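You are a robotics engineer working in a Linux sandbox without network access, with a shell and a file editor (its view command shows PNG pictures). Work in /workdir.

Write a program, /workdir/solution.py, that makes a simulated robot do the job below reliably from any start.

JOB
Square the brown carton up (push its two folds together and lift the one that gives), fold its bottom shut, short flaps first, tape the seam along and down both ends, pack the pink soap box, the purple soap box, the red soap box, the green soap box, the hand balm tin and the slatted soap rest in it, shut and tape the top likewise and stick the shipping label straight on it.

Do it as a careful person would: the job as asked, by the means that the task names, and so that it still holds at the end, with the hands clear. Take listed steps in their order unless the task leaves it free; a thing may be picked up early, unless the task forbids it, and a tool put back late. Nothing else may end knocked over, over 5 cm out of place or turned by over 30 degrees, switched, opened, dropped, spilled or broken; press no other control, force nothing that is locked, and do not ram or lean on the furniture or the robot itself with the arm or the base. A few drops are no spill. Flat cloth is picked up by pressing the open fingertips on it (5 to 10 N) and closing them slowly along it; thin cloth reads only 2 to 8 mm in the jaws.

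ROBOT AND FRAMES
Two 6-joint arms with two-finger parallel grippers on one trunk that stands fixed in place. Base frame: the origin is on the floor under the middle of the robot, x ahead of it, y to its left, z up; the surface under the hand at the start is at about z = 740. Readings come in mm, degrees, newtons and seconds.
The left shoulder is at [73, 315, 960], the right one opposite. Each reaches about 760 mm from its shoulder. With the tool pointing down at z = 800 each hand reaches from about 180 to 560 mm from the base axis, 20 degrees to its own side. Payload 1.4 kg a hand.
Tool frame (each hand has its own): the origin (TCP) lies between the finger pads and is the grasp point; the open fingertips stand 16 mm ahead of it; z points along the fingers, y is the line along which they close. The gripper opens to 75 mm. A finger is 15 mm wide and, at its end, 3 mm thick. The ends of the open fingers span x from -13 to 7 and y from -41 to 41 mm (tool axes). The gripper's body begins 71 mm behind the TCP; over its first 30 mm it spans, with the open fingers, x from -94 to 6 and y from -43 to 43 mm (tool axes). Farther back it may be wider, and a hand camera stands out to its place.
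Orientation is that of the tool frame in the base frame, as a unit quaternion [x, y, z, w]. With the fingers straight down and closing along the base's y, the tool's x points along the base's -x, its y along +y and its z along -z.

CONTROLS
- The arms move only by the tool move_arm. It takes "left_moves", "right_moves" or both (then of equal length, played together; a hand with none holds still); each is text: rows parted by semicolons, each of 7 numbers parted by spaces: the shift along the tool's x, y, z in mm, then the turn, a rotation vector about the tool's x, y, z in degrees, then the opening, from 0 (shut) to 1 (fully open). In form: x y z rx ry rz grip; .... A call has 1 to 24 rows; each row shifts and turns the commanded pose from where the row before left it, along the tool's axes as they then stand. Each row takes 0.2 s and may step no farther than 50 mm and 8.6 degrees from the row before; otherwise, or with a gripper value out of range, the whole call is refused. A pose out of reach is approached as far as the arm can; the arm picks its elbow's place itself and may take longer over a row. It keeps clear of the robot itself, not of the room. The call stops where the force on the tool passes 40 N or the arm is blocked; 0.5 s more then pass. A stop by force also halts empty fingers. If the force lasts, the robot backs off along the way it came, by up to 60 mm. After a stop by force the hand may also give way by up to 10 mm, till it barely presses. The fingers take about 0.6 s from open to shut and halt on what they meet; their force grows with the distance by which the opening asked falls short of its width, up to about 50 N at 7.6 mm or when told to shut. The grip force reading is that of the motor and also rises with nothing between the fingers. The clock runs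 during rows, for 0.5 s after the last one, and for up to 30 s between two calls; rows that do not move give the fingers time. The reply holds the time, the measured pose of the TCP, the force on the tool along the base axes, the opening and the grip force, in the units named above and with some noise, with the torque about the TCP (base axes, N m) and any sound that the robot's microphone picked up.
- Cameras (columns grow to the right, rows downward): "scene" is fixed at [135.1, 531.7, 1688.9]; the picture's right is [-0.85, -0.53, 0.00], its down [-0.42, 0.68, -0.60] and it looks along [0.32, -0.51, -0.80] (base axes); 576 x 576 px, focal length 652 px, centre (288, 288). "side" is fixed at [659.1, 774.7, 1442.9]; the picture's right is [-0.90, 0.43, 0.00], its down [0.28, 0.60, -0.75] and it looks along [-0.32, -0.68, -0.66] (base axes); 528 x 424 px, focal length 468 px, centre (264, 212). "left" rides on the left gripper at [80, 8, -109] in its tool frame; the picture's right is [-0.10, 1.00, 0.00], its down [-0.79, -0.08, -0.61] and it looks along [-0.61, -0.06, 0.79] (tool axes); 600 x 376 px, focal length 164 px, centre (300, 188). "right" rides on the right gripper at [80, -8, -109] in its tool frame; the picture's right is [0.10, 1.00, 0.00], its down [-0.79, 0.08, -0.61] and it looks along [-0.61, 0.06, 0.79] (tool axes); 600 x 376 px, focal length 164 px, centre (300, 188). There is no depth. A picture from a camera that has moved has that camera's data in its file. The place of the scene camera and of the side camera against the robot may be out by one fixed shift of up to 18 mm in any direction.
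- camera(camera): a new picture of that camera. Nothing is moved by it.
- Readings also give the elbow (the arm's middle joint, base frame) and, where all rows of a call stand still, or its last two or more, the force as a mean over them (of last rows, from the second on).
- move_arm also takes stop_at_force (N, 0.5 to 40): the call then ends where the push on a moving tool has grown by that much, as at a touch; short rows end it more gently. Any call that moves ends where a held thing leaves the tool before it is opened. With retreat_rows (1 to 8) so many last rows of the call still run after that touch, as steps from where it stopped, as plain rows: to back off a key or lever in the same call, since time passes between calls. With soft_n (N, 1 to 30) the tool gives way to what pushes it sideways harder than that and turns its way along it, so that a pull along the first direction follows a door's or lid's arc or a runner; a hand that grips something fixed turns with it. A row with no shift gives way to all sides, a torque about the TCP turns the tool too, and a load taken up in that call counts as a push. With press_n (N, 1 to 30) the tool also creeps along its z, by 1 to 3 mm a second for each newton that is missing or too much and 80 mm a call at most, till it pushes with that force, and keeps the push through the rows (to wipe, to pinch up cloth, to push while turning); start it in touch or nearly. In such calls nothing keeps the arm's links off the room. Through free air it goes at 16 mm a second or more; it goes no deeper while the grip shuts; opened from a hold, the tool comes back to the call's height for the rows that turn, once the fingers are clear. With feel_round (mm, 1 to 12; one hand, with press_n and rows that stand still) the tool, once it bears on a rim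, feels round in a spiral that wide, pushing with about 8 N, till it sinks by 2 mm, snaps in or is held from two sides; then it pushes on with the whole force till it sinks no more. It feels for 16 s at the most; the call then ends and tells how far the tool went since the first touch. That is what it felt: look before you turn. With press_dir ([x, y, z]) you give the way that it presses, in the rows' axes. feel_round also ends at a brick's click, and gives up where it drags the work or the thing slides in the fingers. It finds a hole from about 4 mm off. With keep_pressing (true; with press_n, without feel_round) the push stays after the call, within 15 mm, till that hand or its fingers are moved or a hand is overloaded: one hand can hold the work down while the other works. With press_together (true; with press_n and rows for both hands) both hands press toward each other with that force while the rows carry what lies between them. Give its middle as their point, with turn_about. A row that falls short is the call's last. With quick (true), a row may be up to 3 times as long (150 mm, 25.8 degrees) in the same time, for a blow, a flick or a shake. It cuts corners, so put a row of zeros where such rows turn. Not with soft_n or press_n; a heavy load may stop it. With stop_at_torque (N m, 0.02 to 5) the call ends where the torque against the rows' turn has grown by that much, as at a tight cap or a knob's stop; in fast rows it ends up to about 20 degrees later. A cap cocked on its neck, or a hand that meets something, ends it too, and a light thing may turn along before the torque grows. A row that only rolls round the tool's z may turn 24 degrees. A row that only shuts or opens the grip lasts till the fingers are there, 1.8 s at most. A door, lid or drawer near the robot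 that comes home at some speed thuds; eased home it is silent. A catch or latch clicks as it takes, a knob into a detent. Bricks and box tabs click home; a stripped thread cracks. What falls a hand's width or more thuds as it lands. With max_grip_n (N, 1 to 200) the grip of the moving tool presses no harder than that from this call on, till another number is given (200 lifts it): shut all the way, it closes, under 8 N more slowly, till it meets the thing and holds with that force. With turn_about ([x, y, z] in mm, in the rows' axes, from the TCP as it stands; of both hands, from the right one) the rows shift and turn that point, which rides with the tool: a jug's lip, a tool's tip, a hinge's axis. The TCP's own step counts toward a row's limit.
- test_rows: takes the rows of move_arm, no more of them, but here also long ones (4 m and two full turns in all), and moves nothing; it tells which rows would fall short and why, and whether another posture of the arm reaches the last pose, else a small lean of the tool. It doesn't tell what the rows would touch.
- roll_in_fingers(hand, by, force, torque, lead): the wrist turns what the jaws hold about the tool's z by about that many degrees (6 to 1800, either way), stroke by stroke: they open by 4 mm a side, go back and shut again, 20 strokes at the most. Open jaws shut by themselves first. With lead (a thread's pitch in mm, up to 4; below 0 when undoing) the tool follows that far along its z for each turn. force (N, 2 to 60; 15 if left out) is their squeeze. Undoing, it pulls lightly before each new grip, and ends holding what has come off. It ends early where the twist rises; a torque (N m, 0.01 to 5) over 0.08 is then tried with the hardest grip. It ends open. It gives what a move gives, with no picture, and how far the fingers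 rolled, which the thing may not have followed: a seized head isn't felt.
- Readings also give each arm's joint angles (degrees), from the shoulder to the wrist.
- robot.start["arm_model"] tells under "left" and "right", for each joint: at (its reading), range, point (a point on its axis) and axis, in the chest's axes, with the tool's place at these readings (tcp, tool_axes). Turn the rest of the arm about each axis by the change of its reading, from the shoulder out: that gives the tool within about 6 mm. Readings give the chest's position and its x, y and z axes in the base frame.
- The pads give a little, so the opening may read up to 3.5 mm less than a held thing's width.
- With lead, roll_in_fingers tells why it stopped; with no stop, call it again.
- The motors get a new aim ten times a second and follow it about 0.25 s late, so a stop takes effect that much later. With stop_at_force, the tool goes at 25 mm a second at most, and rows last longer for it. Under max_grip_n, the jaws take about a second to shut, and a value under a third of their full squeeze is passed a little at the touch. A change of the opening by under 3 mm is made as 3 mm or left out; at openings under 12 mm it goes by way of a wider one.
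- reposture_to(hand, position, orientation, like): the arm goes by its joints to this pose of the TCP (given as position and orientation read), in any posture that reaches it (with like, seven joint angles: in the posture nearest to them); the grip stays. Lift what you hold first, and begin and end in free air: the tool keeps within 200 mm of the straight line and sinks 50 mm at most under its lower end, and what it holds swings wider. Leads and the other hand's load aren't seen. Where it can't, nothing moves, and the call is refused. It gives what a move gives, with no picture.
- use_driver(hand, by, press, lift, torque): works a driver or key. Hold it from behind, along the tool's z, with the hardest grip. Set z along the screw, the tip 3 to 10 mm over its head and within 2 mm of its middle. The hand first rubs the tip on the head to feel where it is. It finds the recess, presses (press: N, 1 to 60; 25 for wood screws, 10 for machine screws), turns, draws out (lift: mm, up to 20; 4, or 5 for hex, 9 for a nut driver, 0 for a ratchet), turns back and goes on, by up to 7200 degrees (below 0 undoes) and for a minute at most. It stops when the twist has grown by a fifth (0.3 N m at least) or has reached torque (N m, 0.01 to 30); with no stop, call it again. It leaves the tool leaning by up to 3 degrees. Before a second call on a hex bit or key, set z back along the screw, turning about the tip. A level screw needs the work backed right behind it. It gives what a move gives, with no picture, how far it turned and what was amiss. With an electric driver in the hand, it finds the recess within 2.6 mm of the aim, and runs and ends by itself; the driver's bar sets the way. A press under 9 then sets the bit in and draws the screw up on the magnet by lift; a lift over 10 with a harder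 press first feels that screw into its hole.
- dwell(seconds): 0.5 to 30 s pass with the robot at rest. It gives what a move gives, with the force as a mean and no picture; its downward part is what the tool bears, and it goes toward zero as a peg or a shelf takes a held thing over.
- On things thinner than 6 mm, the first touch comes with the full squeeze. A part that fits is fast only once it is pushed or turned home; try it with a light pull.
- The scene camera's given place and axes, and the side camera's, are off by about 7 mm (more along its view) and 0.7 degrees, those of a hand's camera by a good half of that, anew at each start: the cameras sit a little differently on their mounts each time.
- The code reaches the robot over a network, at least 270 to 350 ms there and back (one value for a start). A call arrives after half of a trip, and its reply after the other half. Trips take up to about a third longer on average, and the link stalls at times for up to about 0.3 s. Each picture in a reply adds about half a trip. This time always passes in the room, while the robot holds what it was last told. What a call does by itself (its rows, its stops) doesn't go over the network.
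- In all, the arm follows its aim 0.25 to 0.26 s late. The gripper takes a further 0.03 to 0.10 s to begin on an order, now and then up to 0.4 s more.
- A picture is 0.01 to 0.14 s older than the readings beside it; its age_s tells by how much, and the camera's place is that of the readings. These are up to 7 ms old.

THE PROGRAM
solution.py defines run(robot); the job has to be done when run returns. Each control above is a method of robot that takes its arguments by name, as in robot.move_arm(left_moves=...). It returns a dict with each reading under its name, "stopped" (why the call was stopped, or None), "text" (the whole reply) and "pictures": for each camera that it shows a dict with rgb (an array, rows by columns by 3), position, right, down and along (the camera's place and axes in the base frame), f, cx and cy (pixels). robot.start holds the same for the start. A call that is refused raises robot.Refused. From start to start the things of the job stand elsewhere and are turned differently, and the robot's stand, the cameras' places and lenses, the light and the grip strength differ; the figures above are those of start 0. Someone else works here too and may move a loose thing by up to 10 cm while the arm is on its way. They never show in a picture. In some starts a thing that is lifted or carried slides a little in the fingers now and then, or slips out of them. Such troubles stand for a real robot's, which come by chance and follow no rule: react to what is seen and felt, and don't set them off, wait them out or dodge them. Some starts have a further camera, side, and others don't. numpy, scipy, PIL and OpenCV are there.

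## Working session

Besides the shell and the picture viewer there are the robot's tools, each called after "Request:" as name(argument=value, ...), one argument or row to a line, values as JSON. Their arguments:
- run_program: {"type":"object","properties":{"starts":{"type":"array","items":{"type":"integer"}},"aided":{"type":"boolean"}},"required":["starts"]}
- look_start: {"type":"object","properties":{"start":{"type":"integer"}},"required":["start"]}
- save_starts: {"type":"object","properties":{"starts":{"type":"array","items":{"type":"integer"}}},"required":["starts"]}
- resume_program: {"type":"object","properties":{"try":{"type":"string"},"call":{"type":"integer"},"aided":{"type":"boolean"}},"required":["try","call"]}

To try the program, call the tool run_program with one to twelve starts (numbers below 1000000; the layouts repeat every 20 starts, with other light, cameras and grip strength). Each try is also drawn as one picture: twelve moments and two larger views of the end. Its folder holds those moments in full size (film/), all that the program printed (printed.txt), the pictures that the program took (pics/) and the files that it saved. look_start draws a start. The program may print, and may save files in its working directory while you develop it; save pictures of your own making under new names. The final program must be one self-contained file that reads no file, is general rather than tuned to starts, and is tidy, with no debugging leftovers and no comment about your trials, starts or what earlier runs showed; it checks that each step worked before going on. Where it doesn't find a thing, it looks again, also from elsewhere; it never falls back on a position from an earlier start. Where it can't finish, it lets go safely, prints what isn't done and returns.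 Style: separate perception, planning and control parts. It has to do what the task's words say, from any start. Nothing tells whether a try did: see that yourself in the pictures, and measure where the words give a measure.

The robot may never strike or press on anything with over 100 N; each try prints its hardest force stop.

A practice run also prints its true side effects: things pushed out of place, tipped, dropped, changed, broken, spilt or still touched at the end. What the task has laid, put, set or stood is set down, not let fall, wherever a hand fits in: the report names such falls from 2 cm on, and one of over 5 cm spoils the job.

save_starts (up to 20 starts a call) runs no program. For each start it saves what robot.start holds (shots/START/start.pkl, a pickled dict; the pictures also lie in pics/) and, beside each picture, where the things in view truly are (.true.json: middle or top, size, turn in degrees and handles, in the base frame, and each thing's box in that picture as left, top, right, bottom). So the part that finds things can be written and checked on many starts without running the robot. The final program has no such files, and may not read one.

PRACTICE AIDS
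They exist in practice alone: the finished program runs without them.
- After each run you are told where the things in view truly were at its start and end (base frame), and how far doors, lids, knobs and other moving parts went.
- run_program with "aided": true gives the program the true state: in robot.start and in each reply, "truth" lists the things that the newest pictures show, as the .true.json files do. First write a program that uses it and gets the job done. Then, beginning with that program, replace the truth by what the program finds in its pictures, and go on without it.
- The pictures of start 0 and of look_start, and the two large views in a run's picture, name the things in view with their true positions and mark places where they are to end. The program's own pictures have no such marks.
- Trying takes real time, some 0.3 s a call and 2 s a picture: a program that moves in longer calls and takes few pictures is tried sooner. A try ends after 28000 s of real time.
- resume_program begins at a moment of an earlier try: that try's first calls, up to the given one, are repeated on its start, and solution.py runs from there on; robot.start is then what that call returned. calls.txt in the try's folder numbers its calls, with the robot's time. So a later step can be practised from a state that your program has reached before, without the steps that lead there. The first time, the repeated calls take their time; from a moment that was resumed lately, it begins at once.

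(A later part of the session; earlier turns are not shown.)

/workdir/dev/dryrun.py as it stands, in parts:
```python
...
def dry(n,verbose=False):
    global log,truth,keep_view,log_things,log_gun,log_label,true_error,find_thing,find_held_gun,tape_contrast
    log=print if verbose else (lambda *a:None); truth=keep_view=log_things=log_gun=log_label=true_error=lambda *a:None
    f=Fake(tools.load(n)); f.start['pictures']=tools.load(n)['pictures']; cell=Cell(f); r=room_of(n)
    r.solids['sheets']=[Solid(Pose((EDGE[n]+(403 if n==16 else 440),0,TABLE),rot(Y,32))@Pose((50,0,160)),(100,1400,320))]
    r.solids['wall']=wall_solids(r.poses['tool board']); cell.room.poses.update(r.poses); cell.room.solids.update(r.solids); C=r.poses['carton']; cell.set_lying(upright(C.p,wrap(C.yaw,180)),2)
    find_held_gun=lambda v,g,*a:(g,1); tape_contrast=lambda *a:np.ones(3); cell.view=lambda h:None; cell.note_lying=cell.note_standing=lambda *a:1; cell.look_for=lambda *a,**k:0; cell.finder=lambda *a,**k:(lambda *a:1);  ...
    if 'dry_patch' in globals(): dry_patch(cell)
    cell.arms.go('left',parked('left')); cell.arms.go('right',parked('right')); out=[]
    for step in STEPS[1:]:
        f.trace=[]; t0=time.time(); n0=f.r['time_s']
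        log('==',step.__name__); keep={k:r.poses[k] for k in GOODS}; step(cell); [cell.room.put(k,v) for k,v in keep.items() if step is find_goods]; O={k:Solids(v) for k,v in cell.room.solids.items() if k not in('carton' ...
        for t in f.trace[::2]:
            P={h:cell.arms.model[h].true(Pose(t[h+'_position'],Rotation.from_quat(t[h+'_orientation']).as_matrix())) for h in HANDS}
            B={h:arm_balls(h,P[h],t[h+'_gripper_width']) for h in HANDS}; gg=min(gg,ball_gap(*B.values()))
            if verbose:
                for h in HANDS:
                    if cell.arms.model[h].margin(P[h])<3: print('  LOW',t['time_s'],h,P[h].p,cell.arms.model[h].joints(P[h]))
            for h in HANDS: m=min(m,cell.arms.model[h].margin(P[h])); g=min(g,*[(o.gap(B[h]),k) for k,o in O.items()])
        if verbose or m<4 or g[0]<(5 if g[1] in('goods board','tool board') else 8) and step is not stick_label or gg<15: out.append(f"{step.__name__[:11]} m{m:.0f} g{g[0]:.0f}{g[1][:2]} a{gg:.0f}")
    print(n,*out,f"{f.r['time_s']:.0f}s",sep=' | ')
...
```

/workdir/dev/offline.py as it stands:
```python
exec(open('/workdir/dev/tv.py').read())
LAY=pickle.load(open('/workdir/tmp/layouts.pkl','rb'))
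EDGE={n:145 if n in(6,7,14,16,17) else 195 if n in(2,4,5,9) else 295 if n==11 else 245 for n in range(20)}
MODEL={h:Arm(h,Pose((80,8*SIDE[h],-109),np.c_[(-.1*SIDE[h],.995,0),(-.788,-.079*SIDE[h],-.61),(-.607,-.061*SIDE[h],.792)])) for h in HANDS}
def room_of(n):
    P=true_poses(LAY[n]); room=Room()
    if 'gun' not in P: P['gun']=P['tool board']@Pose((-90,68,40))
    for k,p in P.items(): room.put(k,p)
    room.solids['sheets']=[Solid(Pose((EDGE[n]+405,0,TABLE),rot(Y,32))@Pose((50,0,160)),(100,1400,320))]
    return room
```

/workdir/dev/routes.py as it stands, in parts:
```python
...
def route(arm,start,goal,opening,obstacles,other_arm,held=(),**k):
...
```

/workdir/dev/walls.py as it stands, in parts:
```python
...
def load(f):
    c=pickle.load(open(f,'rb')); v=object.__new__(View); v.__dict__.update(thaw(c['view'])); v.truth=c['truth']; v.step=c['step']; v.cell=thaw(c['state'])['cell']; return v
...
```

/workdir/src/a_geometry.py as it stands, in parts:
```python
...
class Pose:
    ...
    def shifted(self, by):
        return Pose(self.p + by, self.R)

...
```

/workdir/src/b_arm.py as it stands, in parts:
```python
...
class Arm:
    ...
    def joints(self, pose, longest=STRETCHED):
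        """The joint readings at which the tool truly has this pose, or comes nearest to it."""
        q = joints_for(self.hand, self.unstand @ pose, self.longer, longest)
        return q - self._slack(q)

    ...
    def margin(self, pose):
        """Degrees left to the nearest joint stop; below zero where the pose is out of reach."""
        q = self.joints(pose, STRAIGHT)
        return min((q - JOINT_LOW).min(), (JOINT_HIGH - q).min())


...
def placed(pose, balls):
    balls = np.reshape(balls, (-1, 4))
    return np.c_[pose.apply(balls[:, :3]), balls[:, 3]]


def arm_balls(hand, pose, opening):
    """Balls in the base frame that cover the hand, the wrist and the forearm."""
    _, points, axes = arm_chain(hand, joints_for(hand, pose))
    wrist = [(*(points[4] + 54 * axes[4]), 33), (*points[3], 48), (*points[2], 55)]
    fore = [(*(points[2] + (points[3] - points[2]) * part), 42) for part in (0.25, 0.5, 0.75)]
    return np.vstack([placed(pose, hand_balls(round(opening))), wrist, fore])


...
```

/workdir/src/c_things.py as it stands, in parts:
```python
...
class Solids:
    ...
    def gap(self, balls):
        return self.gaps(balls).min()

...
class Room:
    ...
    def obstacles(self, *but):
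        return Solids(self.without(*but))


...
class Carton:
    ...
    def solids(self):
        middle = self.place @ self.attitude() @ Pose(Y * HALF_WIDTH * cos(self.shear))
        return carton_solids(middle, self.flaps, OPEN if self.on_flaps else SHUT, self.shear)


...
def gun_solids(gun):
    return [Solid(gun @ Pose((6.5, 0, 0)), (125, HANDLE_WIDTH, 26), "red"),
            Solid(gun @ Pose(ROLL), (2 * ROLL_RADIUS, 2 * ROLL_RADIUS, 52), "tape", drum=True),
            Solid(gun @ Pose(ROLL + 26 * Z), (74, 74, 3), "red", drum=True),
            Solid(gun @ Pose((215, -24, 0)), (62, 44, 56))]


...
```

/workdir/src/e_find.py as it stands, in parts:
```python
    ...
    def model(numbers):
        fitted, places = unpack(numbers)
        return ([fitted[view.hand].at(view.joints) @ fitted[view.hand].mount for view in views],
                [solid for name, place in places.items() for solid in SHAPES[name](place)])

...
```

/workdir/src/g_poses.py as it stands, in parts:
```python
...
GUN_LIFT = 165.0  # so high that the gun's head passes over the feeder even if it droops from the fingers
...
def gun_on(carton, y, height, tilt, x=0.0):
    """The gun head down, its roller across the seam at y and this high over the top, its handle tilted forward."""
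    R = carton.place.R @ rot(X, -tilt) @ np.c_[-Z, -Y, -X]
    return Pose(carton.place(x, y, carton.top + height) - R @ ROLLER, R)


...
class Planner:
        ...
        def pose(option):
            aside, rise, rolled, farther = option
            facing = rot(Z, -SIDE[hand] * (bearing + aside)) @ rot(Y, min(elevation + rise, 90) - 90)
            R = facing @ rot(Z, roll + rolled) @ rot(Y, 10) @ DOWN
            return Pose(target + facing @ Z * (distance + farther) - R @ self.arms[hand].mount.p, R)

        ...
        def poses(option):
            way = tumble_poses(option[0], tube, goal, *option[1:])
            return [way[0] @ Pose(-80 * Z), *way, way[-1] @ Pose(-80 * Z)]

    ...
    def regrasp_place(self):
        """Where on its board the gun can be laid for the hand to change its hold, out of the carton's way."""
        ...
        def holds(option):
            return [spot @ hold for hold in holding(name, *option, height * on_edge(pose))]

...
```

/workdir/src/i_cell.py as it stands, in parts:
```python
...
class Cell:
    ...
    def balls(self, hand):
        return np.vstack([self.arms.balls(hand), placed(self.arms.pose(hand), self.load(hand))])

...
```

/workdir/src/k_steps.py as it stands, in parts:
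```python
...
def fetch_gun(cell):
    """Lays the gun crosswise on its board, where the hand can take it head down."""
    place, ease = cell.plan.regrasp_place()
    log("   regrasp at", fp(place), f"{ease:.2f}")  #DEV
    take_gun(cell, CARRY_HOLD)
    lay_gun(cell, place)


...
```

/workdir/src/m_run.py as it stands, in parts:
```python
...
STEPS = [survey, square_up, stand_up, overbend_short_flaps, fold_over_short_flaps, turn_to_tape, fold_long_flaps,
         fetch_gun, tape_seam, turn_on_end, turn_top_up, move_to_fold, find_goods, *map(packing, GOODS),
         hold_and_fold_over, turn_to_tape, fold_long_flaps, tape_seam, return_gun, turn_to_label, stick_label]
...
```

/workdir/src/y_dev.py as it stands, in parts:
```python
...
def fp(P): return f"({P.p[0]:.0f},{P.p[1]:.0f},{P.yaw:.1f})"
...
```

View /workdir/tmp/a.png

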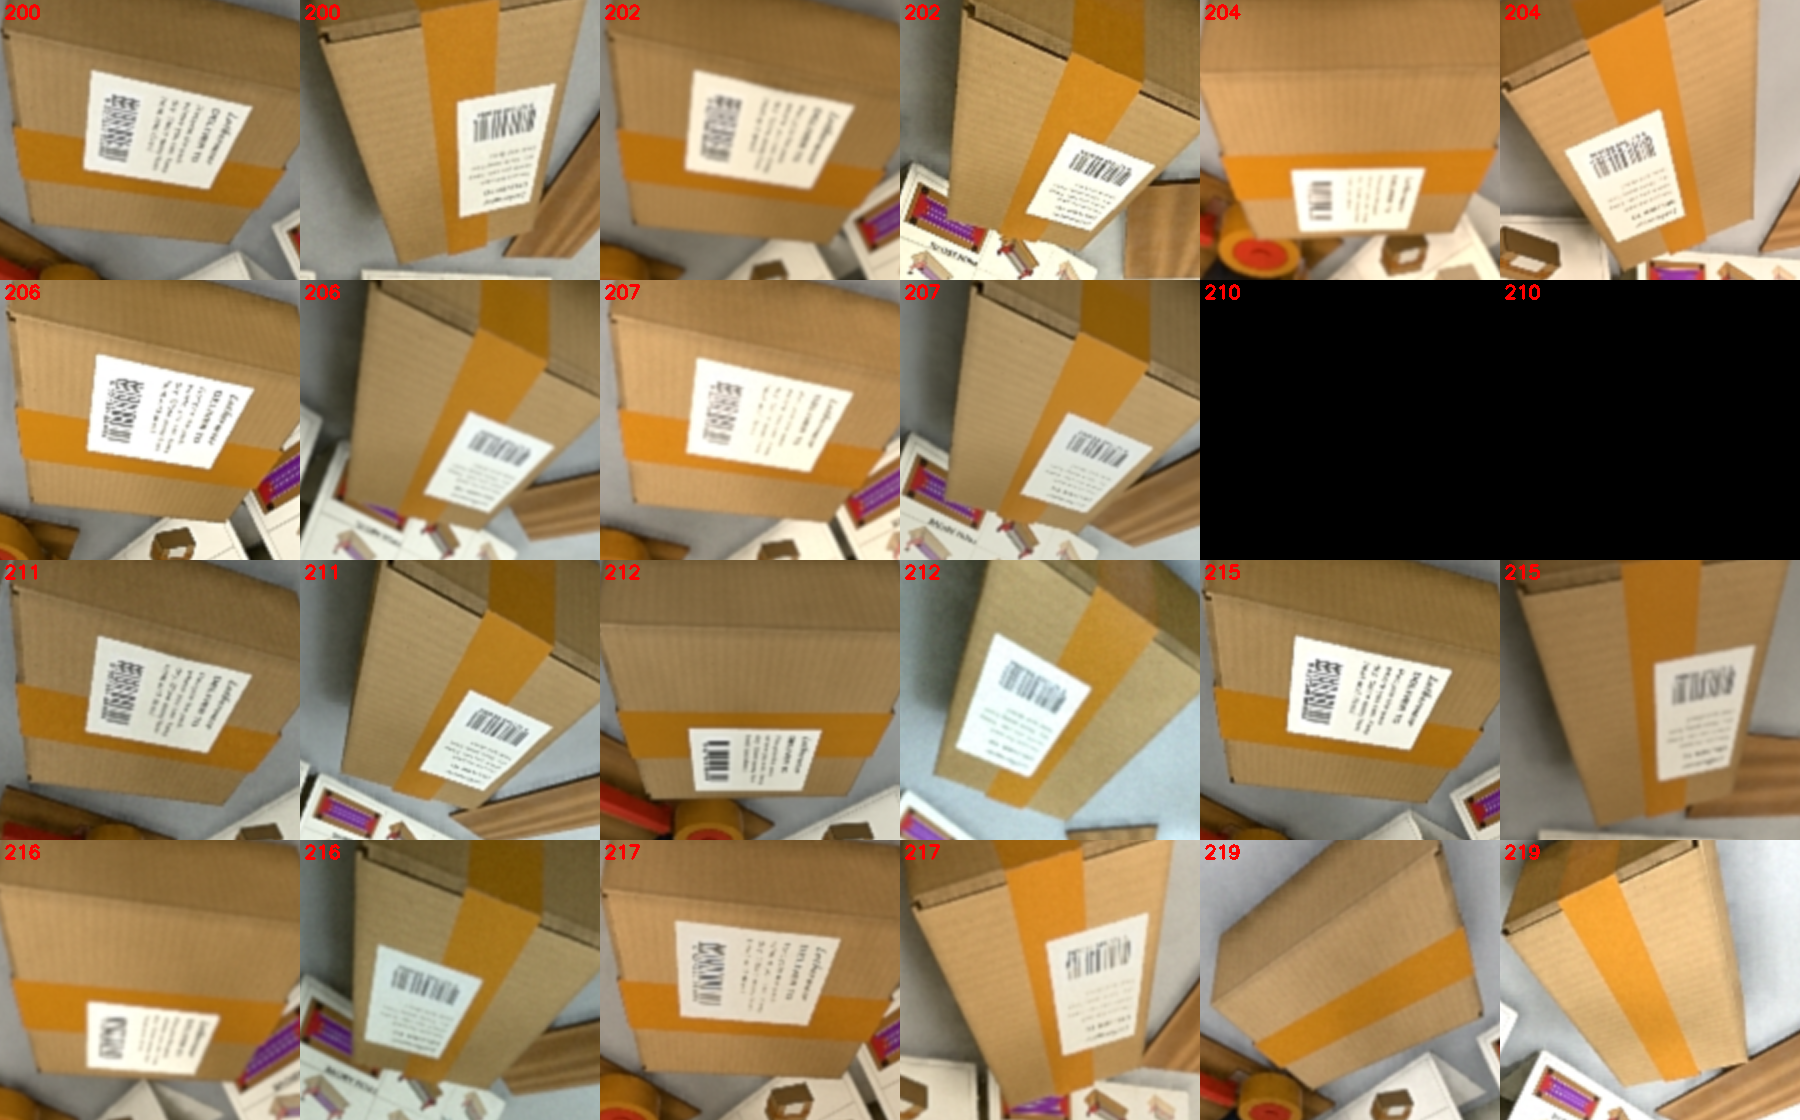

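View /workdir/tmp/b.png

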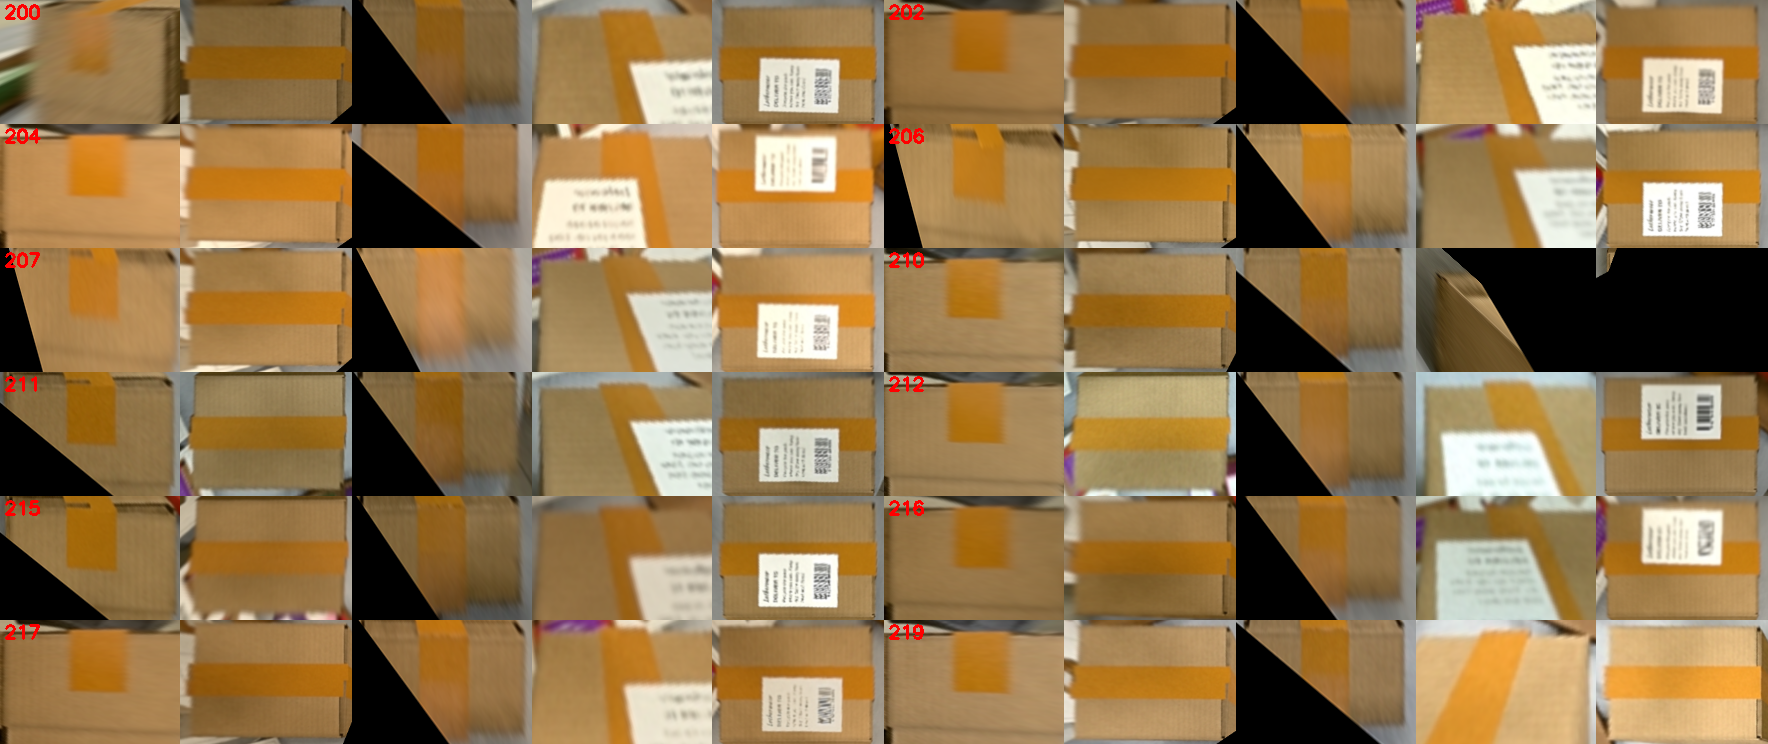

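```bash
cd /workdir && cat > tmp/c1.py <<'E'
exec(open('/workdir/dev/dryrun.py').read().split("if __name__")[0])
_lay=lay_gun
def lay_gun(cell,gun):
    if sys._getframe(1).f_code.co_name=='run_tape':
        arm=cell.arms.model['right']; hold=cell.holds['right'][1]; c=cell.carton; O=cell.room.obstacles(); held=cell.load('right')
        print('carton',fp(c.place),c.top,'gun',fp(gun),'goal q',arm.joints(gun.shifted(GUN_LIFT*Z)@hold).round())
        for pt in ((150,-43,25),(150,0,30),(140,45,30),(140,45,43),(100,45,30),(45,45,20),(0,45,10),(-60,45,0),(-154,42,0)):
            P=gun_on(c,*pt)@hold; q=arm.joints(P); B=np.vstack([arm_balls('right',P,24),placed(P,held)])
            way,short=route(arm,P,gun.shifted(GUN_LIFT*Z)@hold,24,O,cell.balls('left'),held)
            q1=arm.joints(way[-1]); Q=np.array([arm.joints(p) for p in way]); over=np.maximum(Q-np.maximum(q,q1),np.minimum(q,q1)-Q).max(0)
            print('  ',pt,P.p.round(),q.round(),'m',round(arm.margin(P)),'gap',round(O.gap(B)),'| over',over.max().round(),'top',round(max(p.p[2] for p in way)),'short',round(short))
    _lay(cell,gun)
for n in sys.argv[1:]: dry(int(n))
E
python3 tmp/c1.py 0 11 16; sed -n 75,150p src/b_arm.py
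```

```text
carton (430,-40,60.0) 183.25 gun (314,-325,-95.0) goal q [  3.  -1. 118.  65. -15. -82.]
   (150, -43, 25) [ 258.   64. 1063.] [ 70. -15. 131. -13. -16. -21.] m 44 gap -1 | over 22.0 top 1351 short 0
   (150, 0, 30) [ 245.   72. 1101.] [ 74. -16. 123.  -5. -21. -25.] m 52 gap 7 | over 13.0 top 1263 short 0
   (140, 45, 30) [ 253.   67. 1146.] [ 72. -16. 114.   5. -19. -26.] m 61 gap 26 | over 14.0 top 1190 short 0
   (140, 45, 43) [ 220.   86. 1126.] [ 83. -13. 118.  -3. -32. -36.] m 56 gap 26 | over 11.0 top 1200 short 0
   (100, 45, 30) [ 288.   47. 1146.] [ 64. -17. 115.   5. -11. -28.] m 60 gap 15 | over 5.0 top 1234 short 0
   (45, 45, 20) [ 363.    3. 1155.] [ 42. -14. 109.   9.  12. -23.] m 66 gap 15 | over 10.0 top 1209 short 0
   (0, 45, 10) [ 431.  -36. 1158.] [ 26.  -5.  99.  12.  30. -19.] m 58 gap 15 | over 35.0 top 1175 short 0
   (-60, 45, 0) [ 511.  -82. 1155.] [ 13.  11.  81.  18.  45. -15.] m 43 gap 15 | over 4.0 top 1209 short 0
   (-154, 42, 0) [ 593. -129. 1152.] [  5.  31.  53.  30.  53. -20.] m 23 gap 33 | over 0.0 top 1127 short 0
carton (430,5,60.0) 104.5 gun (314,-325,-95.0) goal q [  3.  -1. 118.  65. -15. -82.]
   (150, -43, 25) [258. 109. 984.] [ 73.   2. 135. -34. -18. -21.] m 40 gap -1 | over 48.0 top 1440 short 0
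   (150, 0, 30) [ 245.  117. 1022.] [ 77.  -1. 129. -25. -23. -25.] m 46 gap 7 | over 8.0 top 1199 short 0
   (140, 45, 30) [ 253.  112. 1067.] [ 75.  -5. 123. -14. -22. -25.] m 52 gap 26 | over 4.0 top 1123 short 0
   (140, 45, 43) [ 220.  131. 1048.] [ 84.   1. 124. -23. -33. -36.] m 51 gap 11 | over 3.0 top 1039 short 0
   (100, 45, 30) [ 288.   92. 1067.] [ 67.  -7. 124. -15. -15. -27.] m 51 gap 15 | over 4.0 top 1123 short 0
   (45, 45, 20) [ 363.   48. 1076.] [ 49.  -7. 121. -11.   6. -22.] m 54 gap 15 | over 14.0 top 1231 short 0
   (0, 45, 10) [ 431.    9. 1079.] [ 33.  -0. 113.  -7.  23. -16.] m 62 gap 15 | over 8.0 top 1103 short 0
   (-60, 45, 0) [ 511.  -37. 1077.] [ 19.  13.  97.  -2.  39. -12.] m 49 gap 15 | over 7.0 top 1154 short 0
   (-154, 42, 0) [ 593.  -84. 1074.] [ 10.  29.  76.   7.  47. -16.] m 41 gap 33 | over 0.0 top 1051 short 0
0 | fold_long_f m-0 g99 a27 | fetch_gun m-0 g9to a36 | tape_seam m-0 g2to a20 | tape_seam m10 g1to a18 | 507s
carton (430,-40,60.0) 183.25 gun (424,-329,-95.0) goal q [  2.  23.  90.  69. -15. -83.]
   (150, -43, 25) [ 258.   64. 1063.] [ 70. -15. 131. -13. -16. -21.] m 44 gap -1 | over 35.0 top 1309 short 0
   (150, 0, 30) [ 245.   72. 1101.] [ 74. -16. 123.  -5. -21. -25.] m 52 gap 7 | over 0.0 top 1272 short 0
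   (140, 45, 30) [ 253.   67. 1146.] [ 72. -16. 114.   5. -19. -26.] m 61 gap 26 | over 2.0 top 1213 short 0
   (140, 45, 43) [ 220.   86. 1126.] [ 83. -13. 118.  -3. -32. -36.] m 56 gap 26 | over 0.0 top 1203 short 0
   (100, 45, 30) [ 288.   47. 1146.] [ 64. -17. 115.   5. -11. -28.] m 60 gap 15 | over 0.0 top 1148 short 0
   (45, 45, 20) [ 363.    3. 1155.] [ 42. -14. 109.   9.  12. -23.] m 66 gap 15 | over 0.0 top 1221 short 0
   (0, 45, 10) [ 431.  -36. 1158.] [ 26.  -5.  99.  12.  30. -19.] m 58 gap 15 | over 42.0 top 1380 short 0
   (-60, 45, 0) [ 511.  -82. 1155.] [ 13.  11.  81.  18.  45. -15.] m 43 gap 15 | over 10.0 top 1212 short 0
   (-154, 42, 0) [ 593. -129. 1152.] [  5.  31.  53.  30.  53. -20.] m 23 gap 33 | over 0.0 top 1124 short 0
carton (430,5,60.0) 104.5 gun (424,-329,-95.0) goal q [  2.  23.  90.  69. -15. -83.]
   (150, -43, 25) [258. 109. 984.] [ 73.   2. 135. -34. -18. -21.] m 40 gap -1 | over 16.0 top 1266 short 0
   (150, 0, 30) [ 245.  117. 1022.] [ 77.  -1. 129. -25. -23. -25.] m 46 gap 7 | over 17.0 top 1525 short 0
   (140, 45, 30) [ 253.  112. 1067.] [ 75.  -5. 123. -14. -22. -25.] m 52 gap 26 | over 3.0 top 1124 short 0
   (140, 45, 43) [ 220.  131. 1048.] [ 84.   1. 124. -23. -33. -36.] m 51 gap 11 | over 0.0 top 1040 short 0
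   (100, 45, 30) [ 288.   92. 1067.] [ 67.  -7. 124. -15. -15. -27.] m 51 gap 15 | over 3.0 top 1124 short 0
   (45, 45, 20) [ 363.   48. 1076.] [ 49.  -7. 121. -11.   6. -22.] m 54 gap 15 | over 3.0 top 1232 short 0
   (0, 45, 10) [ 431.    9. 1079.] [ 33.  -0. 113.  -7.  23. -16.] m 62 gap 15 | over 0.0 top 1114 short 0
   (-60, 45, 0) [ 511.  -37. 1077.] [ 19.  13.  97.  -2.  39. -12.] m 49 gap 15 | over 19.0 top 1167 short 0
   (-154, 42, 0) [ 593.  -84. 1074.] [ 10.  29.  76.   7.  47. -16.] m 41 gap 33 | over 6.0 top 1062 short 0
11 | fold_long_f m-0 g99 a27 | fetch_gun m-0 g9to a38 | tape_seam m-0 g1to a20 | tape_seam m10 g1to a18 | return_gun m3 g9to a99 | 515s
carton (400,-40,70.0) 183.25 gun (281,-356,-115.0) goal q [ -5.  -4. 121.  68. -14. -69.]
   (150, -43, 25) [ 213.   32. 1063.] [ 71. -29. 140.  -8.  -7. -23.] m 35 gap -1 | over 63.0 top 1417 short 0
   (150, 0, 30) [ 198.   38. 1101.] [ 77. -29. 132.  -0. -14. -27.] m 43 gap 7 | over 13.0 top 1267 short 0
   (140, 45, 30) [ 208.   34. 1146.] [ 74. -28. 121.   9. -12. -28.] m 54 gap 26 | over 32.0 top 1447 short 0
   (140, 45, 43) [ 172.   47. 1126.] [ 88. -27. 128.   1. -28. -38.] m 47 gap 15 | over 8.0 top 1245 short 0
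   (100, 45, 30) [ 245.   21. 1146.] [ 64. -28. 121.   9.  -1. -30.] m 54 gap 15 | over 15.0 top 1174 short 0
   (45, 45, 20) [ 327.   -9. 1155.] [ 40. -20. 113.  12.  24. -27.] m 62 gap 15 | over 27.0 top 1236 short 0
   (0, 45, 10) [ 400.  -36. 1158.] [ 25.  -7. 100.  16.  41. -23.] m 47 gap 15 | over 34.0 top 1362 short 0
   (-60, 45, 0) [ 487.  -68. 1155.] [ 13.  12.  79.  24.  54. -21.] m 34 gap 15 | over 15.0 top 1288 short 0
   (-154, 42, 0) [ 576. -100. 1152.] [  7.  36.  44.  40.  60. -26.] m 14 gap 33 | over 6.0 top 1145 short 0
carton (400,-55,55.0) 104.5 gun (281,-356,-115.0) goal q [ -5.  -4. 121.  68. -14. -69.]
   (150, -43, 25) [238.  63. 984.] [ 76.  -7. 144. -32. -27. -18.] m 31 gap -1 | over 31.0 top 1480 short 0
   (150, 0, 30) [ 225.   72. 1022.] [ 81. -10. 137. -23. -32. -22.] m 38 gap 7 | over 18.0 top 1186 short 0
   (140, 45, 30) [ 233.   67. 1067.] [ 79. -14. 130. -11. -30. -22.] m 45 gap 26 | over 15.0 top 1130 short 0
   (140, 45, 43) [ 202.   89. 1048.] [ 88.  -6. 131. -20. -43. -33.] m 44 gap 6 | over 10.0 top 1043 short 0
   (100, 45, 30) [ 266.   44. 1067.] [ 71. -18. 133. -12. -23. -25.] m 42 gap 15 | over 4.0 top 1118 short 0
   (45, 45, 20) [ 337.   -6. 1076.] [ 48. -20. 131.  -8.   2. -21.] m 44 gap 15 | over 7.0 top 1227 short 0
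   (0, 45, 10) [ 401.  -51. 1079.] [ 29. -14. 125.  -6.  23. -16.] m 50 gap 15 | over 28.0 top 1306 short 0
   (-60, 45, 0) [ 477. -104. 1077.] [ 12.   0. 112.  -2.  41. -13.] m 47 gap 15 | over 39.0 top 1320 short 0
   (-154, 42, 0) [ 554. -158. 1074.] [  2.  16.  94.   4.  50. -18.] m 38 gap 33 | over 1.0 top 1071 short 0
16 | tape_seam m10 g2to a23 | tape_seam m10 g-4ro a19 | turn_to_lab m13 g49ro a4 | stick_label m10 g-3la a11 | 543s
        middling = Pose((380, 300 * side, 850), DOWN)
        drift = arm_chain(hand, joints_for(hand, middling) + self.offsets)[0].p - middling.p
        self.stand = Pose(shift - drift).turned(from_rotvec((*tilt, 0)), arm_base(hand))
        self.unstand = self.stand.inv()

    def _slack(self, q):
        pose, points, axes = arm_chain(self.hand, q)
        return self.offsets + WRIST_SAG * joint_torques(points, axes, -Z, pose.apply(HAND_MASS_CENTRE))

    def at(self, q):
        """Where the tool truly is at these joint readings."""
        return self.stand @ arm_chain(self.hand, q + self._slack(q), self.longer)[0]

    def joints(self, pose, longest=STRETCHED):
        """The joint readings at which the tool truly has this pose, or comes nearest to it."""
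        q = joints_for(self.hand, self.unstand @ pose, self.longer, longest)
        return q - self._slack(q)

    def true(self, read):
        return self.at(joints_for(self.hand, read))

    def to_read(self, pose):
        return arm_chain(self.hand, np.clip(self.joints(pose), JOINT_LOW, JOINT_HIGH))[0]

    def margin(self, pose):
        """Degrees left to the nearest joint stop; below zero where the pose is out of reach."""
        q = self.joints(pose, STRAIGHT)
        return min((q - JOINT_LOW).min(), (JOINT_HIGH - q).min())


def under_load(hand, pose, *loads):
    """What to aim at so that the soft arm rests at pose while it exerts loads: (force, point)."""
    q = joints_for(hand, pose)
    _, points, axes = arm_chain(hand, q)
    torque = sum(joint_torques(points, axes, force, at) for force, at in loads) / 1000
    return arm_chain(hand, q + np.degrees(torque / JOINT_STIFFNESS))[0]


def tip_pose(point, R, tip=(0, 0, FINGERTIP)):
    """The tool pose that puts the middle between the fingertips, or another spot of the tool, at this point."""
    return Pose(point - R @ tip, R)


@functools.cache
def hand_balls(opening):
    """Balls (x, y, z, radius) in the tool frame that cover a hand; the first three cover its camera."""
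    balls = [(82, 0, -112, 20), (45, 0, -109, 9), (15, 0, -109, 9), (-44, 0, -120, 33), (-44, 0, -160, 36)]
    balls += [(x, y, -86, 18) for x in (-79, -56, -32, -9) for y in (-28, 0, 28)]
    for side in (1, -1):
        for x, y, z, r in ((2, 1.5, 13, 3), (-7, 1.5, 13, 3), (1, 3, 0, 6), (-11, 3, 0, 6), (-2, 6, -20, 9),
                           (-22, 6, -20, 9), (-5, 11, -44, 13), (-32, 11, -44, 13), (-8, 12, -62, 13),
                           (-45, 12, -62, 13), (-82, 10, -64, 12)):
            balls.append((x, side * (opening / 2 + y), z, r))
    return np.array(balls, float)


def placed(pose, balls):
    balls = np.reshape(balls, (-1, 4))
    return np.c_[pose.apply(balls[:, :3]), balls[:, 3]]


def arm_balls(hand, pose, opening):
    """Balls in the base frame that cover the hand, the wrist and the forearm."""
    _, points, axes = arm_chain(hand, joints_for(hand, pose))
    wrist = [(*(points[4] + 54 * axes[4]), 33), (*points[3], 48), (*points[2], 55)]
    fore = [(*(points[2] + (points[3] - points[2]) * part), 42) for part in (0.25, 0.5, 0.75)]
    return np.vstack([placed(pose, hand_balls(round(opening))), wrist, fore])


def ball_gap(a, b):
    return (cdist(a[:, :3], b[:, :3]) - a[:, None, 3] - b[None, :, 3]).min()
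```

```bash
cd /workdir && cat > tmp/b1.py <<'E'
exec(open('/workdir/dev/dryrun.py').read().split("if __name__")[0])
import pickle
class Done(Exception): pass
def fetch_gun(cell):
    place,ease=cell.plan.regrasp_place(); P=cell.room.poses
    print(N,'board',fp(P['tool board']),'gun',fp(P['gun']),'feeder',fp(P['feeder']),'regrasp',fp(place),f'{ease:.2f}','carton',fp(P['carton']))
    ROOMS[N]=(cell.room,place)
    raise Done
STEPS[7]=fetch_gun; ROOMS={}
for N in range(20):
    try: dry(N)
    except Done: pass
import cv2
im=np.full((4*330,5*380,3),255,np.uint8)
for N,(room,place) in ROOMS.items():
    ox,oy=(N%5)*380,(N//5)*330
    def px(p): return (int(ox+(50-p[1])*0.5),int(oy+(750-p[0])*0.5))
    def draw(solids,col):
        for s in solids:
            if s.drum: cv2.circle(im,px(s.pose.p),int(s.size[0]/4),col)
            else:
                pts=np.array([px(s.pose(*(np.array(c)*s.size/2))) for c in itertools.product((1,-1),repeat=3)]); cv2.polylines(im,[cv2.convexHull(pts)],True,col)
    for k,col in (('tool board',(0,128,255)),('feeder',(0,0,0)),('gun',(0,0,255)),('carton',(0,100,100))): draw(room.solids[k],col)
    draw(gun_solids(place),(255,0,0)); cv2.putText(im,str(N),(ox+5,oy+20),0,0.6,(0,0,0))
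cv2.imwrite('tmp/a.png',im)
pickle.dump({N:({k:(v.p,v.R) for k,v in r.poses.items()}) for N,(r,p) in ROOMS.items()},open('tmp/rooms.pkl','wb'))
E
python3 tmp/b1.py
```

```text
0 board (463,-400,-12.0) gun (389,-315,-12.0) feeder (484,-468,-12.0) regrasp (314,-325,-95.0) 1.00 carton (430,-40,60.0)
1 board (498,-400,3.0) gun (405,-336,3.0) feeder (536,-460,3.0) regrasp (369,-358,-95.0) 1.00 carton (430,-40,60.0)
2 board (389,-405,4.0) gun (295,-344,4.0) feeder (428,-465,4.0) regrasp (261,-366,-95.0) 1.00 carton (430,-40,60.0)
3 board (492,-399,-5.0) gun (408,-323,-5.0) feeder (521,-464,-5.0) regrasp (351,-340,-95.0) 1.00 carton (430,-40,60.0)
4 board (416,-292,0.0) gun (326,-224,0.0) feeder (450,-354,0.0) regrasp (252,-257,-75.0) 1.00 carton (430,-10,65.0)
5 board (417,-357,-10.0) gun (340,-274,-10.0) feeder (440,-424,-10.0) regrasp (255,-305,-75.0) 1.00 carton (430,-40,60.0)
6 board (377,-415,18.0) gun (270,-379,18.0) feeder (429,-464,18.0) regrasp (270,-387,-95.0) 1.00 carton (415,-70,65.0)
7 board (383,-412,11.0) gun (282,-363,11.0) feeder (429,-467,11.0) regrasp (267,-386,-95.0) 1.00 carton (415,-70,65.0)
8 board (498,-455,11.0) gun (397,-406,11.0) feeder (544,-510,11.0) regrasp (382,-429,-95.0) 1.00 carton (430,-40,60.0)
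9 board (438,-389,5.0) gun (343,-329,5.0) feeder (478,-448,5.0) regrasp (312,-351,-95.0) 1.00 carton (430,-40,60.0)
10 board (509,-411,-1.0) gun (420,-342,-1.0) feeder (542,-474,-1.0) regrasp (373,-361,-95.0) 1.00 carton (430,-40,60.0)
11 board (547,-362,7.0) gun (450,-306,7.0) feeder (589,-420,7.0) regrasp (424,-329,-95.0) 1.00 carton (430,-40,60.0)
12 board (439,-406,-3.0) gun (352,-333,-3.0) feeder (470,-470,-3.0) regrasp (301,-352,-95.0) 1.00 carton (430,-40,60.0)
13 board (464,-423,10.0) gun (364,-371,10.0) feeder (509,-478,10.0) regrasp (347,-394,-95.0) 1.00 carton (430,-40,60.0)
14 board (351,-453,-11.0) gun (276,-369,-11.0) feeder (373,-521,-11.0) regrasp (269,-318,-105.0) 0.97 carton (415,-70,65.0)
15 board (467,-396,-11.0) gun (392,-312,-11.0) feeder (489,-464,-11.0) regrasp (319,-324,-95.0) 1.00 carton (430,-40,60.0)
16 board (347,-426,-7.0) gun (266,-347,-7.0) feeder (374,-492,-7.0) regrasp (281,-356,-115.0) 1.00 carton (400,-40,70.0)
17 board (376,-393,-10.0) gun (299,-310,-10.0) feeder (399,-460,-10.0) regrasp (267,-325,-105.0) 1.00 carton (415,-70,65.0)
18 board (460,-423,8.0) gun (362,-368,8.0) feeder (503,-480,8.0) regrasp (339,-391,-95.0) 1.00 carton (430,-40,60.0)
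19 board (467,-398,-5.0) gun (383,-322,-5.0) feeder (496,-463,-5.0) regrasp (326,-339,-95.0) 1.00 carton (430,-40,60.0)
```

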